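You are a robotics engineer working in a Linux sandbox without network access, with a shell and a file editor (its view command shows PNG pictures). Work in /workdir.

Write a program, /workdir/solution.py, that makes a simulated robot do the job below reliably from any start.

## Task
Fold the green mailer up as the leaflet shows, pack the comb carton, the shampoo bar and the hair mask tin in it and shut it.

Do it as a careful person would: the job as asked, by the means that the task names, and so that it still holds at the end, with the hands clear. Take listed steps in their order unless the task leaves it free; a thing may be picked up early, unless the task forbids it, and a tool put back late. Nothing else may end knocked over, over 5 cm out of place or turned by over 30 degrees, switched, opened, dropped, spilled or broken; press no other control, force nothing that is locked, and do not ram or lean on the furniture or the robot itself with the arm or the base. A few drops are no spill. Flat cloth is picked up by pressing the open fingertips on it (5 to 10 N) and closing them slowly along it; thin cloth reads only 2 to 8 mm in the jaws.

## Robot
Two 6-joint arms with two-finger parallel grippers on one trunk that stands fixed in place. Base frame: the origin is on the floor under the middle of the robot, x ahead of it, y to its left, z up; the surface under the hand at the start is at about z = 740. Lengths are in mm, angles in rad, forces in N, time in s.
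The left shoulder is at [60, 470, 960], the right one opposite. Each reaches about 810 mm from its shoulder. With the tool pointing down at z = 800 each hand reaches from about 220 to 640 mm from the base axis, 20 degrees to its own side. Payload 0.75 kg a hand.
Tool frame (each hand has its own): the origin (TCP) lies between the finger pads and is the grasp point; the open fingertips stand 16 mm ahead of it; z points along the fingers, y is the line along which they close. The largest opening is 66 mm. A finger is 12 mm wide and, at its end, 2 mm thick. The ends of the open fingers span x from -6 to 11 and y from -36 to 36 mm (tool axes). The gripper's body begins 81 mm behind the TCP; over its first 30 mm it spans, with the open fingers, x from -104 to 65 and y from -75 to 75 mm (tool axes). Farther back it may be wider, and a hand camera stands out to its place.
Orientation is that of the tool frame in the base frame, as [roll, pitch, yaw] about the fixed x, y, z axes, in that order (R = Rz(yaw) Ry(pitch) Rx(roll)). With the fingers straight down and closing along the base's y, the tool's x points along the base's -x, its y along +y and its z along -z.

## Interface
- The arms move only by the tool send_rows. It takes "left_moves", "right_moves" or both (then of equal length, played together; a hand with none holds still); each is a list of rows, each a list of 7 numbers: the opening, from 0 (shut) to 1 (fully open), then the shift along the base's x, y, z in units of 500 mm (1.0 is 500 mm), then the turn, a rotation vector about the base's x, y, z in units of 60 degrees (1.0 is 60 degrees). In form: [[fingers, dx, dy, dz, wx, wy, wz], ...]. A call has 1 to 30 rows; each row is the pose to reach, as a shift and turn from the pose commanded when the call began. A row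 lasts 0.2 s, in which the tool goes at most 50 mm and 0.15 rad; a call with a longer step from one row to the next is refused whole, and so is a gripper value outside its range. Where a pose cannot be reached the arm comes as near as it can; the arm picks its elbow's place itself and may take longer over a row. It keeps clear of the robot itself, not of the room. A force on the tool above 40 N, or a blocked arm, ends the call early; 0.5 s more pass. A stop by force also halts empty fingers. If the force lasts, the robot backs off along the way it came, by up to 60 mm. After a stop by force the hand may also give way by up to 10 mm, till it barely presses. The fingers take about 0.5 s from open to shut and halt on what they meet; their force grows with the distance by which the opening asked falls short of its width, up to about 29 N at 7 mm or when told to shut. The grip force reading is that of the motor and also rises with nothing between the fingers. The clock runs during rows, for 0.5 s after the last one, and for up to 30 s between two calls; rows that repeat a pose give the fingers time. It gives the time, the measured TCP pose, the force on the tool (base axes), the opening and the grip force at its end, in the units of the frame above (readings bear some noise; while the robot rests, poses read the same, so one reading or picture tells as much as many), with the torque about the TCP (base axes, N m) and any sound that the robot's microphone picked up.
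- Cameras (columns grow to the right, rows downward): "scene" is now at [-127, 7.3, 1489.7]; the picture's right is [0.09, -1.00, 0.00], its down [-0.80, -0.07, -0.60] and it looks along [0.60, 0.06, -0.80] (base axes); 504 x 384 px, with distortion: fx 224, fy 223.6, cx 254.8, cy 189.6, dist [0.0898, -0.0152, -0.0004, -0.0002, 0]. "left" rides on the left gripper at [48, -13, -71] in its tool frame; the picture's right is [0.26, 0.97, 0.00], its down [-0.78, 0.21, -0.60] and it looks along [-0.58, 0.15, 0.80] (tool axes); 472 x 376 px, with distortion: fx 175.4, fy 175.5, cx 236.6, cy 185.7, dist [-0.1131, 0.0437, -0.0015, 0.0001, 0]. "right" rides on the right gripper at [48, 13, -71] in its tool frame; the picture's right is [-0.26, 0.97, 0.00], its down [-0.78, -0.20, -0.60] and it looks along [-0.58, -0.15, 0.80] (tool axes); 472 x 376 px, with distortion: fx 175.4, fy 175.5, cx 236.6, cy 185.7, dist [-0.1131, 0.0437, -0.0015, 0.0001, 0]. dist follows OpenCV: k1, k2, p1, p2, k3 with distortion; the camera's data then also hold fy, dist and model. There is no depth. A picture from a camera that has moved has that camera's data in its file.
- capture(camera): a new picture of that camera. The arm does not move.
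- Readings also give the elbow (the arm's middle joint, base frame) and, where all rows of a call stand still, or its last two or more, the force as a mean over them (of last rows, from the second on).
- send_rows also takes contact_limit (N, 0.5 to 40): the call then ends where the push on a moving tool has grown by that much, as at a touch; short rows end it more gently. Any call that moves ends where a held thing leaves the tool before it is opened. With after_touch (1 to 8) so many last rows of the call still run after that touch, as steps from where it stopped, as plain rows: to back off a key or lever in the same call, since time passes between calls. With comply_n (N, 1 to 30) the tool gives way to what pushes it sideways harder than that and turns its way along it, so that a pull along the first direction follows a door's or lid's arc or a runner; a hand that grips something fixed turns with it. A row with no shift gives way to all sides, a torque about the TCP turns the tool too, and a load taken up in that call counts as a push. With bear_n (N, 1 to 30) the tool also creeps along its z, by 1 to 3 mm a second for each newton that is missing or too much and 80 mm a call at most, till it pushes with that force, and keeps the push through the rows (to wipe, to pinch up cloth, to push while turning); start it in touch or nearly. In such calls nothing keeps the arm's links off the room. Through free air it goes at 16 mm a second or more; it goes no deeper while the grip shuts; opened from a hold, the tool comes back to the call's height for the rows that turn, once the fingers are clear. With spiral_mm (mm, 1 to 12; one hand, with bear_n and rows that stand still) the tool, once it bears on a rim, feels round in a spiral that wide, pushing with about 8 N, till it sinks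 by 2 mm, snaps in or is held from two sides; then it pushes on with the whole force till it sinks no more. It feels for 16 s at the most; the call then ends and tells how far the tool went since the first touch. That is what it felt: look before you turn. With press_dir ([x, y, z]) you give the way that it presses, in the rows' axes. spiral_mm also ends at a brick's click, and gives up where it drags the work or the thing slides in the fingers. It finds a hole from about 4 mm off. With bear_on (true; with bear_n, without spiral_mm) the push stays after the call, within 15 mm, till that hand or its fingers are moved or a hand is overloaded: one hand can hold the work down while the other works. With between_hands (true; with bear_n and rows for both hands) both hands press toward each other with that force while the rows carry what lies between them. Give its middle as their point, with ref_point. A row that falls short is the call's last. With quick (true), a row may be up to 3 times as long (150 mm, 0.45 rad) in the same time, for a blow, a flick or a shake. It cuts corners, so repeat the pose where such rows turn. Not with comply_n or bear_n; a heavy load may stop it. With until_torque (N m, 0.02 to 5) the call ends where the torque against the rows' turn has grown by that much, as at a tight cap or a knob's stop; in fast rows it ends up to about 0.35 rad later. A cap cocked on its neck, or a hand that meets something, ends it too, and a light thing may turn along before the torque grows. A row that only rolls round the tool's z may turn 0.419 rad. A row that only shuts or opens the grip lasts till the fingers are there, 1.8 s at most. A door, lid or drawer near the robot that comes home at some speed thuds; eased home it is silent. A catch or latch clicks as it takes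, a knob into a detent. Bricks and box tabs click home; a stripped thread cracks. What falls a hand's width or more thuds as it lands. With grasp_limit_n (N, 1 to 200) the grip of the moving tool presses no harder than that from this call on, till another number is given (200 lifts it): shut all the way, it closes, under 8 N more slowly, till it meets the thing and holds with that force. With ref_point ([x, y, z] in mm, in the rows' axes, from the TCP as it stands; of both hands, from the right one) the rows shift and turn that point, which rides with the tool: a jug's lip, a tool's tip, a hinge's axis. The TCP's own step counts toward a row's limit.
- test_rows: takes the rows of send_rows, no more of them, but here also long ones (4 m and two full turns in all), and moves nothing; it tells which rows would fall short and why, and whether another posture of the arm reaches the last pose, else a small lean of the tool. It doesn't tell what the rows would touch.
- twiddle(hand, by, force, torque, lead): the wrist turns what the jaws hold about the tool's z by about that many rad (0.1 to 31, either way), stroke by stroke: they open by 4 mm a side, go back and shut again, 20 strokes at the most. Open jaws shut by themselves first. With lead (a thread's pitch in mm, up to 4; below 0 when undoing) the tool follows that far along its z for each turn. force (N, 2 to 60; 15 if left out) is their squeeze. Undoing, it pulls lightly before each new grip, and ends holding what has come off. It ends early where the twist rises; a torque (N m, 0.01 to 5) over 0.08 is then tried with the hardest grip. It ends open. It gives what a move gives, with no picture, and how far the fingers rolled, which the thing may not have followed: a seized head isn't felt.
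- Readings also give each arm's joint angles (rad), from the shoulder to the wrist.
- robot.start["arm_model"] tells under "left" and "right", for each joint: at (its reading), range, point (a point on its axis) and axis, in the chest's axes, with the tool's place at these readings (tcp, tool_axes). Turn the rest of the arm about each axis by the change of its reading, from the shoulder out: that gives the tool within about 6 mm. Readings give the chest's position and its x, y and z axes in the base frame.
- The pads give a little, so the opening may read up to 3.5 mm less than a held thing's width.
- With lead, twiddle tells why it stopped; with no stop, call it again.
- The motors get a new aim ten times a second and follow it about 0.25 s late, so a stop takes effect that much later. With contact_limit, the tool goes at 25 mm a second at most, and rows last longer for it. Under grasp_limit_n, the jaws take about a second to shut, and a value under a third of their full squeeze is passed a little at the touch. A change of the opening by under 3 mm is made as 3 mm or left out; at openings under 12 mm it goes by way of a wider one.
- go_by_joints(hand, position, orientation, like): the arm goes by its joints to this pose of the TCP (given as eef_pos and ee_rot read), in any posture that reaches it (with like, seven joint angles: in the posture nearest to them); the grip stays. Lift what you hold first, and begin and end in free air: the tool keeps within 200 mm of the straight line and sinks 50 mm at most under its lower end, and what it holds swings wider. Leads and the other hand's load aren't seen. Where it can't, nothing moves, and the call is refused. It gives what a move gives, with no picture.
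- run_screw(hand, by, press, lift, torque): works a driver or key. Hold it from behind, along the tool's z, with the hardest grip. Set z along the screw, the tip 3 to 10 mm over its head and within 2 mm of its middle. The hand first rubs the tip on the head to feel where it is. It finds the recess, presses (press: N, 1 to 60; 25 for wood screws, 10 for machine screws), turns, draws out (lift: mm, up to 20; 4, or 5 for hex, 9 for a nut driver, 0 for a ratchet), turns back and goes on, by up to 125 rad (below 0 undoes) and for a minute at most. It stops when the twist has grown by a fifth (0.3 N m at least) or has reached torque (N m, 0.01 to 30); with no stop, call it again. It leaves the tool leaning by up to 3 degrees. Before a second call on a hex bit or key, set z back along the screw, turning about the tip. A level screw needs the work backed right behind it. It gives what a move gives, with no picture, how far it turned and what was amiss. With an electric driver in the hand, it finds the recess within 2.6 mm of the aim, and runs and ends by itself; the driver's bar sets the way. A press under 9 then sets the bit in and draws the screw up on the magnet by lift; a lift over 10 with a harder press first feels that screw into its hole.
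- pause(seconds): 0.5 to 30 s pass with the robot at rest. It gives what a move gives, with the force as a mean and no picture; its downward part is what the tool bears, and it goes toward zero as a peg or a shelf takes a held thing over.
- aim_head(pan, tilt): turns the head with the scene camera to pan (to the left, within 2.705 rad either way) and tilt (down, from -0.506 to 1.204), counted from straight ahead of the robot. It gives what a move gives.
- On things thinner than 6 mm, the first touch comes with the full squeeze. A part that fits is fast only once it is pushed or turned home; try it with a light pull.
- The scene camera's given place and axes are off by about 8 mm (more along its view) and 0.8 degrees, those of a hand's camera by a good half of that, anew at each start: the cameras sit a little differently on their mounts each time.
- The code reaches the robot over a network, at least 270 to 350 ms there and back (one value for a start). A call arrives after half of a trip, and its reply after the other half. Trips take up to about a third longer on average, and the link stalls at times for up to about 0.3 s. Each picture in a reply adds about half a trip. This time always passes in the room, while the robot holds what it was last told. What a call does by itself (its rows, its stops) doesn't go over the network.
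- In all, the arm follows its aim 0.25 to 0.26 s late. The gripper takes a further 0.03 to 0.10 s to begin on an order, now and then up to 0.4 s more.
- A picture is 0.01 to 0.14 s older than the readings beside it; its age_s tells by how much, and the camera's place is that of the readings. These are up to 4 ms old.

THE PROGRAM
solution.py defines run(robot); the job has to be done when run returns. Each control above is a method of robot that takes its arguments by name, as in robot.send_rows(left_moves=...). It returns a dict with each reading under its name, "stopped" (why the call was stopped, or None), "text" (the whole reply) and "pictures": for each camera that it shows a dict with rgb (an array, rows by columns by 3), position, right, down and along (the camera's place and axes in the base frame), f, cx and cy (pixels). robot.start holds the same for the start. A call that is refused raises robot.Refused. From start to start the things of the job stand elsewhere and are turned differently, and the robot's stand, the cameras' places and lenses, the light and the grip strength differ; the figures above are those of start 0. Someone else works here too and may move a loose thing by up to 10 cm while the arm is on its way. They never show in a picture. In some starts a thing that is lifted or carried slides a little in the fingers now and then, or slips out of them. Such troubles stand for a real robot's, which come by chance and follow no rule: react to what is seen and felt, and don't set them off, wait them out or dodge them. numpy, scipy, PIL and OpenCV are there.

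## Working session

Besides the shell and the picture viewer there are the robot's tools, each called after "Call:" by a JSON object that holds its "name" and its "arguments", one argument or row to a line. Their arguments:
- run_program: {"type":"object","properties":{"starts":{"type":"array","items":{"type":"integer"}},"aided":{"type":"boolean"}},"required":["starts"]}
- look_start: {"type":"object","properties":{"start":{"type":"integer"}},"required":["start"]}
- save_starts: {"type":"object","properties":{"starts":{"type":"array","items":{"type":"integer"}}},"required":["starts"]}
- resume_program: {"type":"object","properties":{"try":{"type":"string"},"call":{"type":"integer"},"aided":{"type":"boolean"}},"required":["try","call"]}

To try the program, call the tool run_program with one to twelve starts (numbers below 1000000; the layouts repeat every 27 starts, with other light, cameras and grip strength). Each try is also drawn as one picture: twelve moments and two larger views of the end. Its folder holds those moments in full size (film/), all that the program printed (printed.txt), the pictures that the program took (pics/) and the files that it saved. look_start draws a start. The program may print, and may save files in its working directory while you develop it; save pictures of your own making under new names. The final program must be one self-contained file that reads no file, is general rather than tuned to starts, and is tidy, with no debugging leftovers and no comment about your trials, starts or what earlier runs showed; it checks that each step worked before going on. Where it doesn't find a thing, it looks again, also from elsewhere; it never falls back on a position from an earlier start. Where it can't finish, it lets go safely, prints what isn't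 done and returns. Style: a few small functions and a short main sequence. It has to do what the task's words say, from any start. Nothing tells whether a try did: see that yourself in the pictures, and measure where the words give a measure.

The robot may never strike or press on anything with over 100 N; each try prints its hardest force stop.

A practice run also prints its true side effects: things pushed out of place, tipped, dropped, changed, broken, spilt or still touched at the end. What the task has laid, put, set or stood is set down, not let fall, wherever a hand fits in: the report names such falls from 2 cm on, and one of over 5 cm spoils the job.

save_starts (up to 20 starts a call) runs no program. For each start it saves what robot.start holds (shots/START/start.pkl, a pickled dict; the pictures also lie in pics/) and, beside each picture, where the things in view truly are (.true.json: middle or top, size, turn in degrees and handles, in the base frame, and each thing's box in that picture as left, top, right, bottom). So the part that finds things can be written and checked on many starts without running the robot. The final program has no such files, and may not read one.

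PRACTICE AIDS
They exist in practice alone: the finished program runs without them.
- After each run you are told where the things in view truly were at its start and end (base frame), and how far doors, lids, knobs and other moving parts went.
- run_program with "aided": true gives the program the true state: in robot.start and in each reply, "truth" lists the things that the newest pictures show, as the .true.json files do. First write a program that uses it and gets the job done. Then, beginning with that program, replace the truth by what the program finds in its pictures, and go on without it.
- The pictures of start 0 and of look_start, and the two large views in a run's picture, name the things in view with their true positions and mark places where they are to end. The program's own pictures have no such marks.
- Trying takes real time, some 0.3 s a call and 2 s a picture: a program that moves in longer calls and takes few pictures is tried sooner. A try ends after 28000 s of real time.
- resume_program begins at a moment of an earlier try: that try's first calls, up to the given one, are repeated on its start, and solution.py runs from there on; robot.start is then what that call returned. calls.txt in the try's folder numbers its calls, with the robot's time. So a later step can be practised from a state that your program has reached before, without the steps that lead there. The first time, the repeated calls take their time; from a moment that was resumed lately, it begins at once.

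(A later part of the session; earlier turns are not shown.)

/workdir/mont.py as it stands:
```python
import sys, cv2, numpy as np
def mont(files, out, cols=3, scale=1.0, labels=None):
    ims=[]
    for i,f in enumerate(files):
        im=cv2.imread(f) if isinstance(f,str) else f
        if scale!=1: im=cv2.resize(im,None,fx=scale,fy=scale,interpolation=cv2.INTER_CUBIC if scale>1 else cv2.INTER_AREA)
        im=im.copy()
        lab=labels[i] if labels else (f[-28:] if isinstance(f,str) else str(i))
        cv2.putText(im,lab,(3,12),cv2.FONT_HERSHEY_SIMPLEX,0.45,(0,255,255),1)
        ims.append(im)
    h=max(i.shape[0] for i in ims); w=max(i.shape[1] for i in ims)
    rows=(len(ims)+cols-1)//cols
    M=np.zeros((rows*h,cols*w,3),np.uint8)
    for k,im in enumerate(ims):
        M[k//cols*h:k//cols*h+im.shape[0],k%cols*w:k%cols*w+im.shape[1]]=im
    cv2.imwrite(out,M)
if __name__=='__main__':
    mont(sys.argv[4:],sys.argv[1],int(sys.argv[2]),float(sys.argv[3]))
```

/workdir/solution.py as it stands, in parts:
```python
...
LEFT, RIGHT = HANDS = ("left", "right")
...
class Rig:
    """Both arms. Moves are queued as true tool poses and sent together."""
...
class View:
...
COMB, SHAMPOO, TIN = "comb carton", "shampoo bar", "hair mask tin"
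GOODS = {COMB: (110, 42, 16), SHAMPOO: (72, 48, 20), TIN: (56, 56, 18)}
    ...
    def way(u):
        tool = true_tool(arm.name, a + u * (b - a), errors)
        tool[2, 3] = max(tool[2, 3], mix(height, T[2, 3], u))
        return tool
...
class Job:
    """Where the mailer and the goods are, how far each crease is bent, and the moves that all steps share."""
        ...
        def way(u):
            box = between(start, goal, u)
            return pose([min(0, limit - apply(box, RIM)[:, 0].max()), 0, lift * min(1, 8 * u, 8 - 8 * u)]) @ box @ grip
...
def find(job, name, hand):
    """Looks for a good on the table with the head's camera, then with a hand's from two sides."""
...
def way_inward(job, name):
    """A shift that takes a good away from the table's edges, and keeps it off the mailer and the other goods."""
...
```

View /workdir/v/a.png

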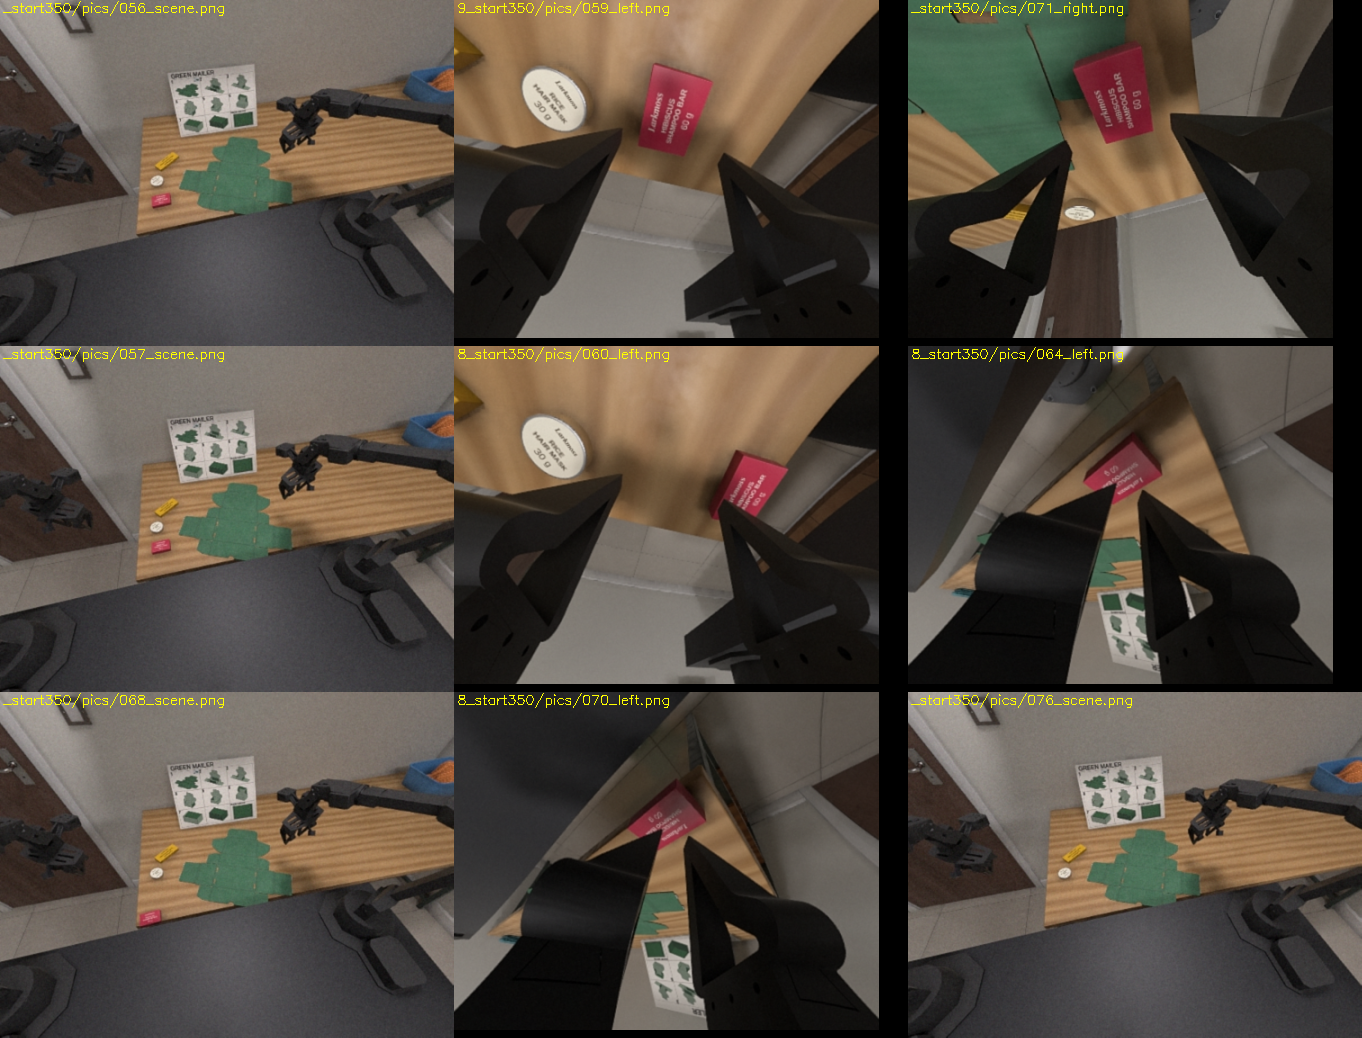

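```bash
cd /workdir; cp final_v5.py solution.py; cat >> solution.py <<'EOF'


_run = run
def run(robot):
    pictures = {c: robot.capture(camera=c)["pictures"][c] for c in ("scene", "left", "right")}
    robot.start["pictures"] = pictures
    global drag
    _drag = drag
    def drag(job, name):
        before = job.goods[name][:2, 3].round(); way = way_inward(job, name)
        _drag(job, name); print("drag", name, before, way.round(), job.goods[name][:2, 3].round())
    _run(robot)
EOF
```

```text
(no output)
```

Call:
{"name": "resume_program", "arguments": {
  "try": "138_start350",
  "call": 44
}}

```text
start 350: the program ran to its end; ended at 1082 s after 317 calls; force stops 0; side effects: none; picture: runs/140_start350/film.png
truly, at the start (base frame, mm): green mailer middle [363.0, -148.0, 741.0], turned -111.0 degrees; comb carton middle [565.0, 137.0, 748.0], turned 129.0 degrees; green mailer inside top [367.0, -150.0, 743.0], turned -111.0 degrees; shampoo bar middle [353.0, 166.0, 750.0], turned -88.0 degrees; hair mask tin middle [454.0, 182.0, 749.0], turned 131.0 degrees; green mailer left front ear middle [319.0, -6.0, 741.0], turned to -0.0 degrees (shut 90.0, open 0.0); green mailer left inner wall middle [438.0, 44.0, 741.0], turned to 0.0 degrees (shut 90.0, open 0.0); green mailer front wall middle [275.0, -114.0, 741.0], turned to 0.0 degrees (shut 90.0, open 0.0); green mailer left wall top middle [424.0, 8.0, 741.0], turned to 0.0 degrees (shut 90.0, open 0.0); green mailer left outer wall middle [410.0, -28.0, 741.0], turned to -0.0 degrees (shut 90.0, open 0.0); green mailer right front ear middle [234.0, -223.0, 741.0], turned to -0.0 degrees (shut 90.0, open 0.0); green mailer back wall middle [451.0, -183.0, 741.0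], turned to -0.0 degrees (shut 90.0, open 0.0); green mailer right outer wall middle [316.0, -268.0, 741.0], turned to -0.0 degrees (shut 90.0, open 0.0); green mailer right wall top middle [302.0, -305.0, 741.0], turned to 0.0 degrees (shut 90.0, open 0.0); green mailer left back ear middle [492.0, -74.0, 741.0], turned to 0.0 degrees (shut 90.0, open 0.0); green mailer right back ear middle [407.0, -291.0, 741.0], turned to 0.0 degrees (shut 90.0, open 0.0)
truly, at the end (base frame, mm): green mailer right wall top middle [415.0, -105.0, 813.0], turned to 89.8 degrees (shut 90.0, open 0.0); green mailer right outer wall middle [415.0, -109.0, 777.0], turned to 89.6 degrees (shut 90.0, open 0.0); green mailer left wall top middle [411.0, 75.0, 812.0], turned to 94.8 degrees (shut 90.0, open 0.0); green mailer right inner wall middle [415.0, -101.0, 778.0], turned to 89.6 degrees (shut 90.0, open 0.0); green mailer left outer wall middle [411.0, 78.0, 777.0], turned to 89.6 degrees (shut 90.0, open 0.0); green mailer left inner wall middle [411.0, 71.0, 777.0], turned to 84.6 degrees (shut 90.0, open 0.0); green mailer lid middle [413.0, -15.0, 810.0], turned to 91.2 degrees (shut 90.0, open 0.0); green mailer front wall middle [354.0, -16.0, 777.0], turned to 89.3 degrees (shut 90.0, open 0.0)
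truly, parts that move: green mailer left front ear turns from 90 (shut) to 0 (open) degrees: -0 at the start, -72.2 to 127.2 on the way, 89.5 at the end; green mailer left inner wall turns from 90 (shut) to 0 (open) degrees: 0 at the start, 0 to 99.6 on the way, 84.6 at the end; green mailer front wall turns from 90 (shut) to 0 (open) degrees: 0 at the start, 0 to 159.7 on the way, 89.3 at the end; green mailer left wall top turns from 90 (shut) to 0 (open) degrees: 0 at the start, 0 to 98.8 on the way, 94.8 at the end; green mailer left outer wall turns from 90 (shut) to 0 (open) degrees: -0 at the start, -0 to 90.3 on the way, 89.6 at the end; green mailer right front ear turns from 90 (shut) to 0 (open) degrees: -0 at the start, -72.2 to 123 on the way, 89.5 at the end; green mailer back wall turns from 90 (shut) to 0 (open) degrees: -0 at the start, -0.5 to 92.3 on the way, 91.1 at the end; green mailer right outer wall turns from 90 (shut) to 0 (open) degrees: -0 at the start, -0.1 to 90.3 on the way, 89.6 at the end
The mailer is folded, packed and shut.
```

```bash
cd /workdir; cp final_v5.py solution.py; cat runs/140_start350/printed.txt; ls runs/140_start350/pics | grep png | head -36 | tr '\n' ' '; python3 mont.py v/a.png 3 0.9 $(ls runs/140_start350/pics/*.png | sed -n '1,3p;22,30p')
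```

```text
The mailer is folded, packed and shut.
061_left.png 062_scene.png 063_left.png 064_right.png 069_scene.png 071_right.png 074_right.png 076_right.png 082_right.png 086_right.png 088_right.png 091_right.png 094_left.png 097_left.png 099_left.png 102_left.png 104_left.png 107_left.png 109_left.png 111_scene.png 112_scene.png 113_scene.png 114_scene.png 115_scene.png 117_left.png 128_right.png 141_left.png 152_right.png 162_left.png 163_scene.png 165_left.png 166_scene.png 168_left.png 178_right.png 187_left.png 188_right.png 
```

View /workdir/v/a.png

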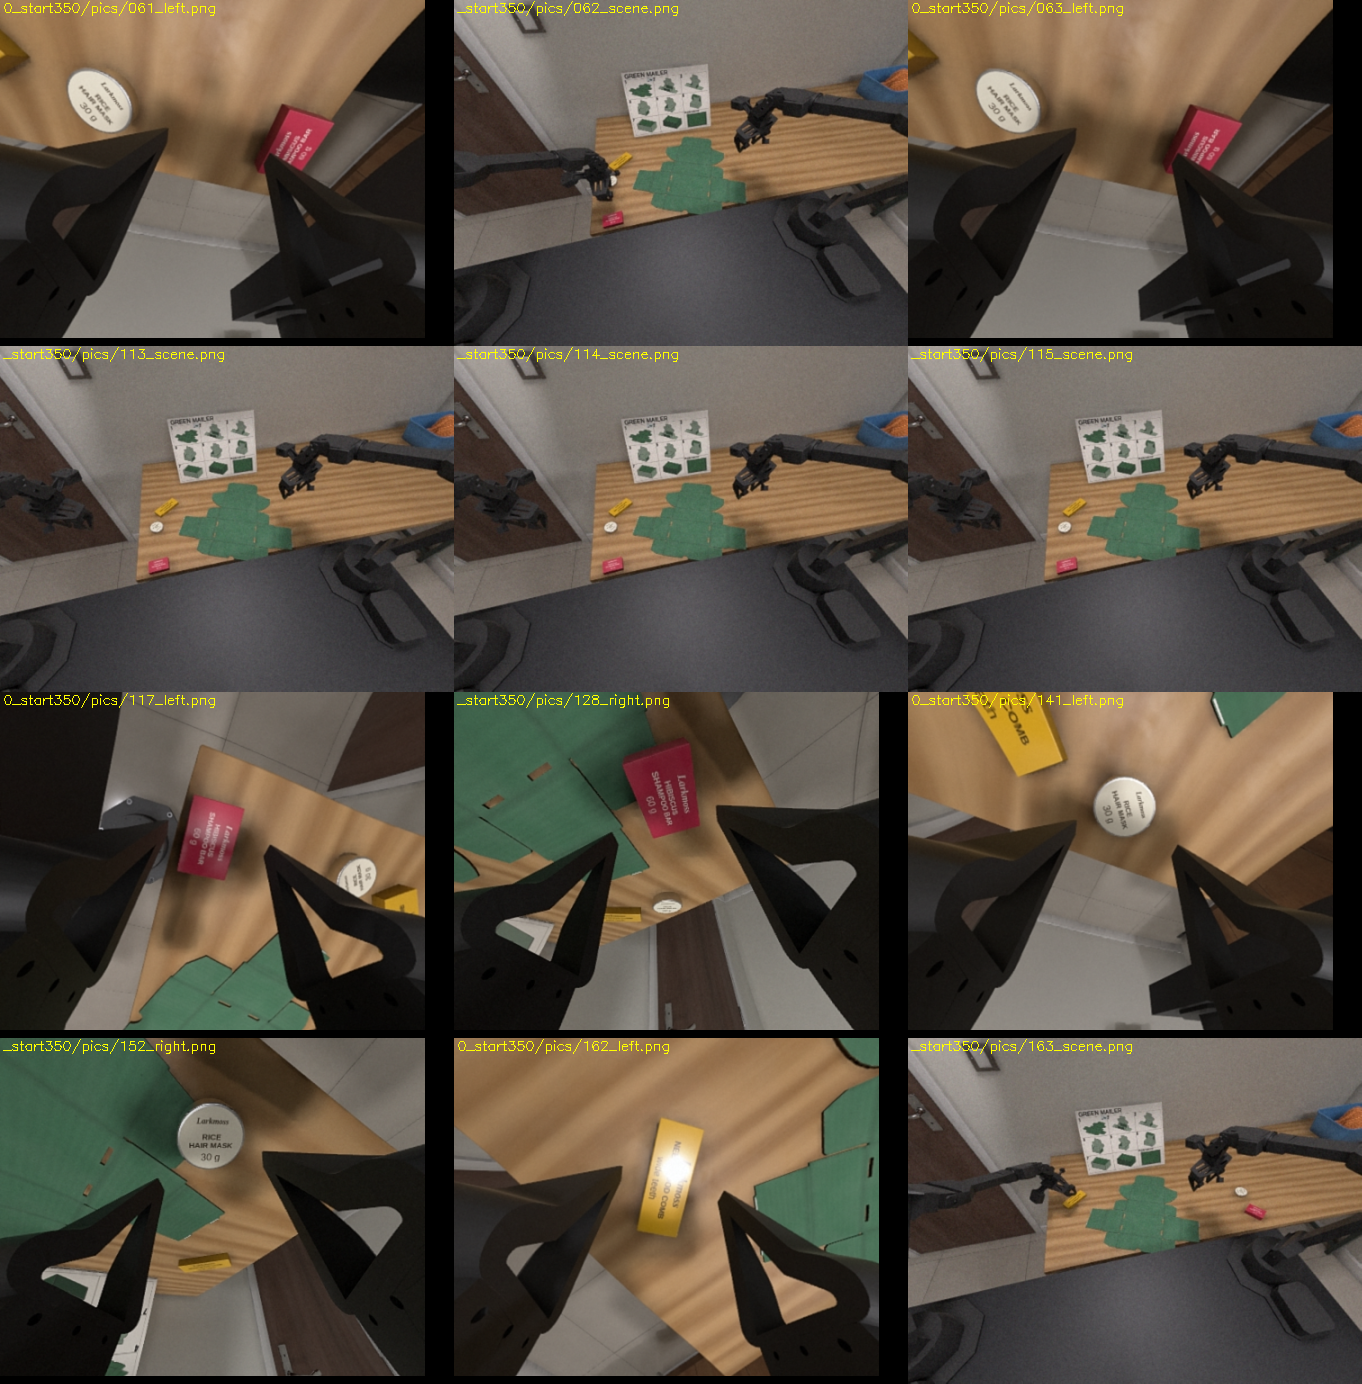

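```bash
cd /workdir; cp final_v5.py solution.py; cat >> solution.py <<'EOF'


def run(robot):
    robot.start["pictures"] = {c: robot.capture(camera=c)["pictures"][c] for c in ("scene", "left", "right")}
    job = Job(Rig(robot))
    for name in GOODS:
        find(job, name, LEFT)
    for name in (SHAMPOO, COMB, TIN):
        before = job.goods[name][:2, 3].round(); way = way_inward(job, name)
        drag(job, name); print("drag", name, before, way.round(), job.goods[name][:2, 3].round())
    job.rig.run()
EOF
```

```text
(no output)
```

Call:
{"name": "resume_program", "arguments": {
  "try": "138_start350",
  "call": 44
}}

```text
start 350: the program ran to its end; ended at 255 s after 59 calls; force stops 0; side effects: none; picture: runs/141_start350/film.png
truly, at the start (base frame, mm): green mailer middle [363.0, -148.0, 741.0], turned -111.0 degrees; comb carton middle [565.0, 137.0, 748.0], turned 129.0 degrees; green mailer inside top [367.0, -150.0, 743.0], turned -111.0 degrees; shampoo bar middle [353.0, 166.0, 750.0], turned -88.0 degrees; hair mask tin middle [454.0, 182.0, 749.0], turned 131.0 degrees; green mailer left front ear middle [319.0, -6.0, 741.0], turned to -0.0 degrees (shut 90.0, open 0.0); green mailer left inner wall middle [438.0, 44.0, 741.0], turned to 0.0 degrees (shut 90.0, open 0.0); green mailer front wall middle [275.0, -114.0, 741.0], turned to 0.0 degrees (shut 90.0, open 0.0); green mailer left wall top middle [424.0, 8.0, 741.0], turned to 0.0 degrees (shut 90.0, open 0.0); green mailer left outer wall middle [410.0, -28.0, 741.0], turned to -0.0 degrees (shut 90.0, open 0.0); green mailer right front ear middle [234.0, -223.0, 741.0], turned to -0.0 degrees (shut 90.0, open 0.0); green mailer back wall middle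 [451.0, -183.0, 741.0], turned to -0.0 degrees (shut 90.0, open 0.0); green mailer right outer wall middle [316.0, -268.0, 741.0], turned to -0.0 degrees (shut 90.0, open 0.0); green mailer right wall top middle [302.0, -305.0, 741.0], turned to 0.0 degrees (shut 90.0, open 0.0); green mailer left back ear middle [492.0, -74.0, 741.0], turned to 0.0 degrees (shut 90.0, open 0.0); green mailer right back ear middle [407.0, -291.0, 741.0], turned to 0.0 degrees (shut 90.0, open 0.0)
truly, at the end (base frame, mm): green mailer middle [355.0, -160.0, 742.0], turned -109.0 degrees; comb carton middle [470.0, 102.0, 748.0], turned 127.0 degrees; green mailer inside top [358.0, -161.0, 743.0], turned -109.0 degrees; shampoo bar middle [326.0, 147.0, 750.0], turned -83.0 degrees; hair mask tin middle [399.0, 197.0, 749.0], turned 126.0 degrees; green mailer right wall top middle [301.0, -319.0, 742.0], turned to 0.0 degrees (shut 90.0, open 0.0); green mailer right inner wall middle [289.0, -355.0, 742.0], turned to 0.0 degrees (shut 90.0, open 0.0); green mailer right outer wall middle [314.0, -282.0, 742.0], turned to 0.0 degrees (shut 90.0, open 0.0); green mailer right back ear middle [406.0, -300.0, 742.0], turned to 0.0 degrees (shut 90.0, open 0.0); green mailer right front ear middle [229.0, -240.0, 742.0], turned to 0.0 degrees (shut 90.0, open 0.0); green mailer right lid wing middle [498.0, -322.0, 742.0], turned to 0.0 degrees (shut 90.0, open 0.0); green mailer back wall middle [444.0, -190.0, 742.0], turned to -0.0 degrees (shut 90.0, open 0.0); green mailer front wall middle [265.0, -130.0, 741.0], turned to -0.0 degrees (shut 90.0, open 0.0); green mailer lid middle [532.0, -219.0, 741.0], turned to 0.0 degrees (shut 90.0, open 0.0); green mailer left back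 ear middle [480.0, -79.0, 742.0], turned to 0.0 degrees (shut 90.0, open 0.0); green mailer tuck flap middle [617.0, -248.0, 741.0], turned to 0.0 degrees (shut 90.0, open 0.0)
truly, parts that move: green mailer left front ear turns from 90 (shut) to 0 (open) degrees: -0 at the start, -0 to -0 on the way, 0 at the end; green mailer left inner wall turns from 90 (shut) to 0 (open) degrees: 0 at the start, 0 to 0 on the way, -0 at the end; green mailer front wall turns from 90 (shut) to 0 (open) degrees: 0 at the start, 0 to 0 on the way, -0 at the end; green mailer left wall top turns from 90 (shut) to 0 (open) degrees: 0 at the start, 0 to 0 on the way, -0 at the end; green mailer left outer wall turns from 90 (shut) to 0 (open) degrees: -0 at the start, -0 to -0 on the way, 0 at the end; green mailer right front ear turns from 90 (shut) to 0 (open) degrees: -0 at the start, -0 to -0 on the way, 0 at the end; green mailer back wall turns from 90 (shut) to 0 (open) degrees: -0 at the start, -0 to -0 on the way, -0 at the end; green mailer right outer wall turns from 90 (shut) to 0 (open) degrees: -0 at the start, -0 to -0 on the way, 0 at the end
drag shampoo bar [272. 177.] [ 58. -27.   0.] [328. 150.]
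drag comb carton [568. 142.] [-98. -42.   0.] [473. 106.]
drag hair mask tin [453. 185.] [-53.  15.   0.] [398. 200.]
```

```bash
cd /workdir; cp final_v5.py solution.py; cat src/*.py | cmp - solution.py && echo same
```

```text
same
```

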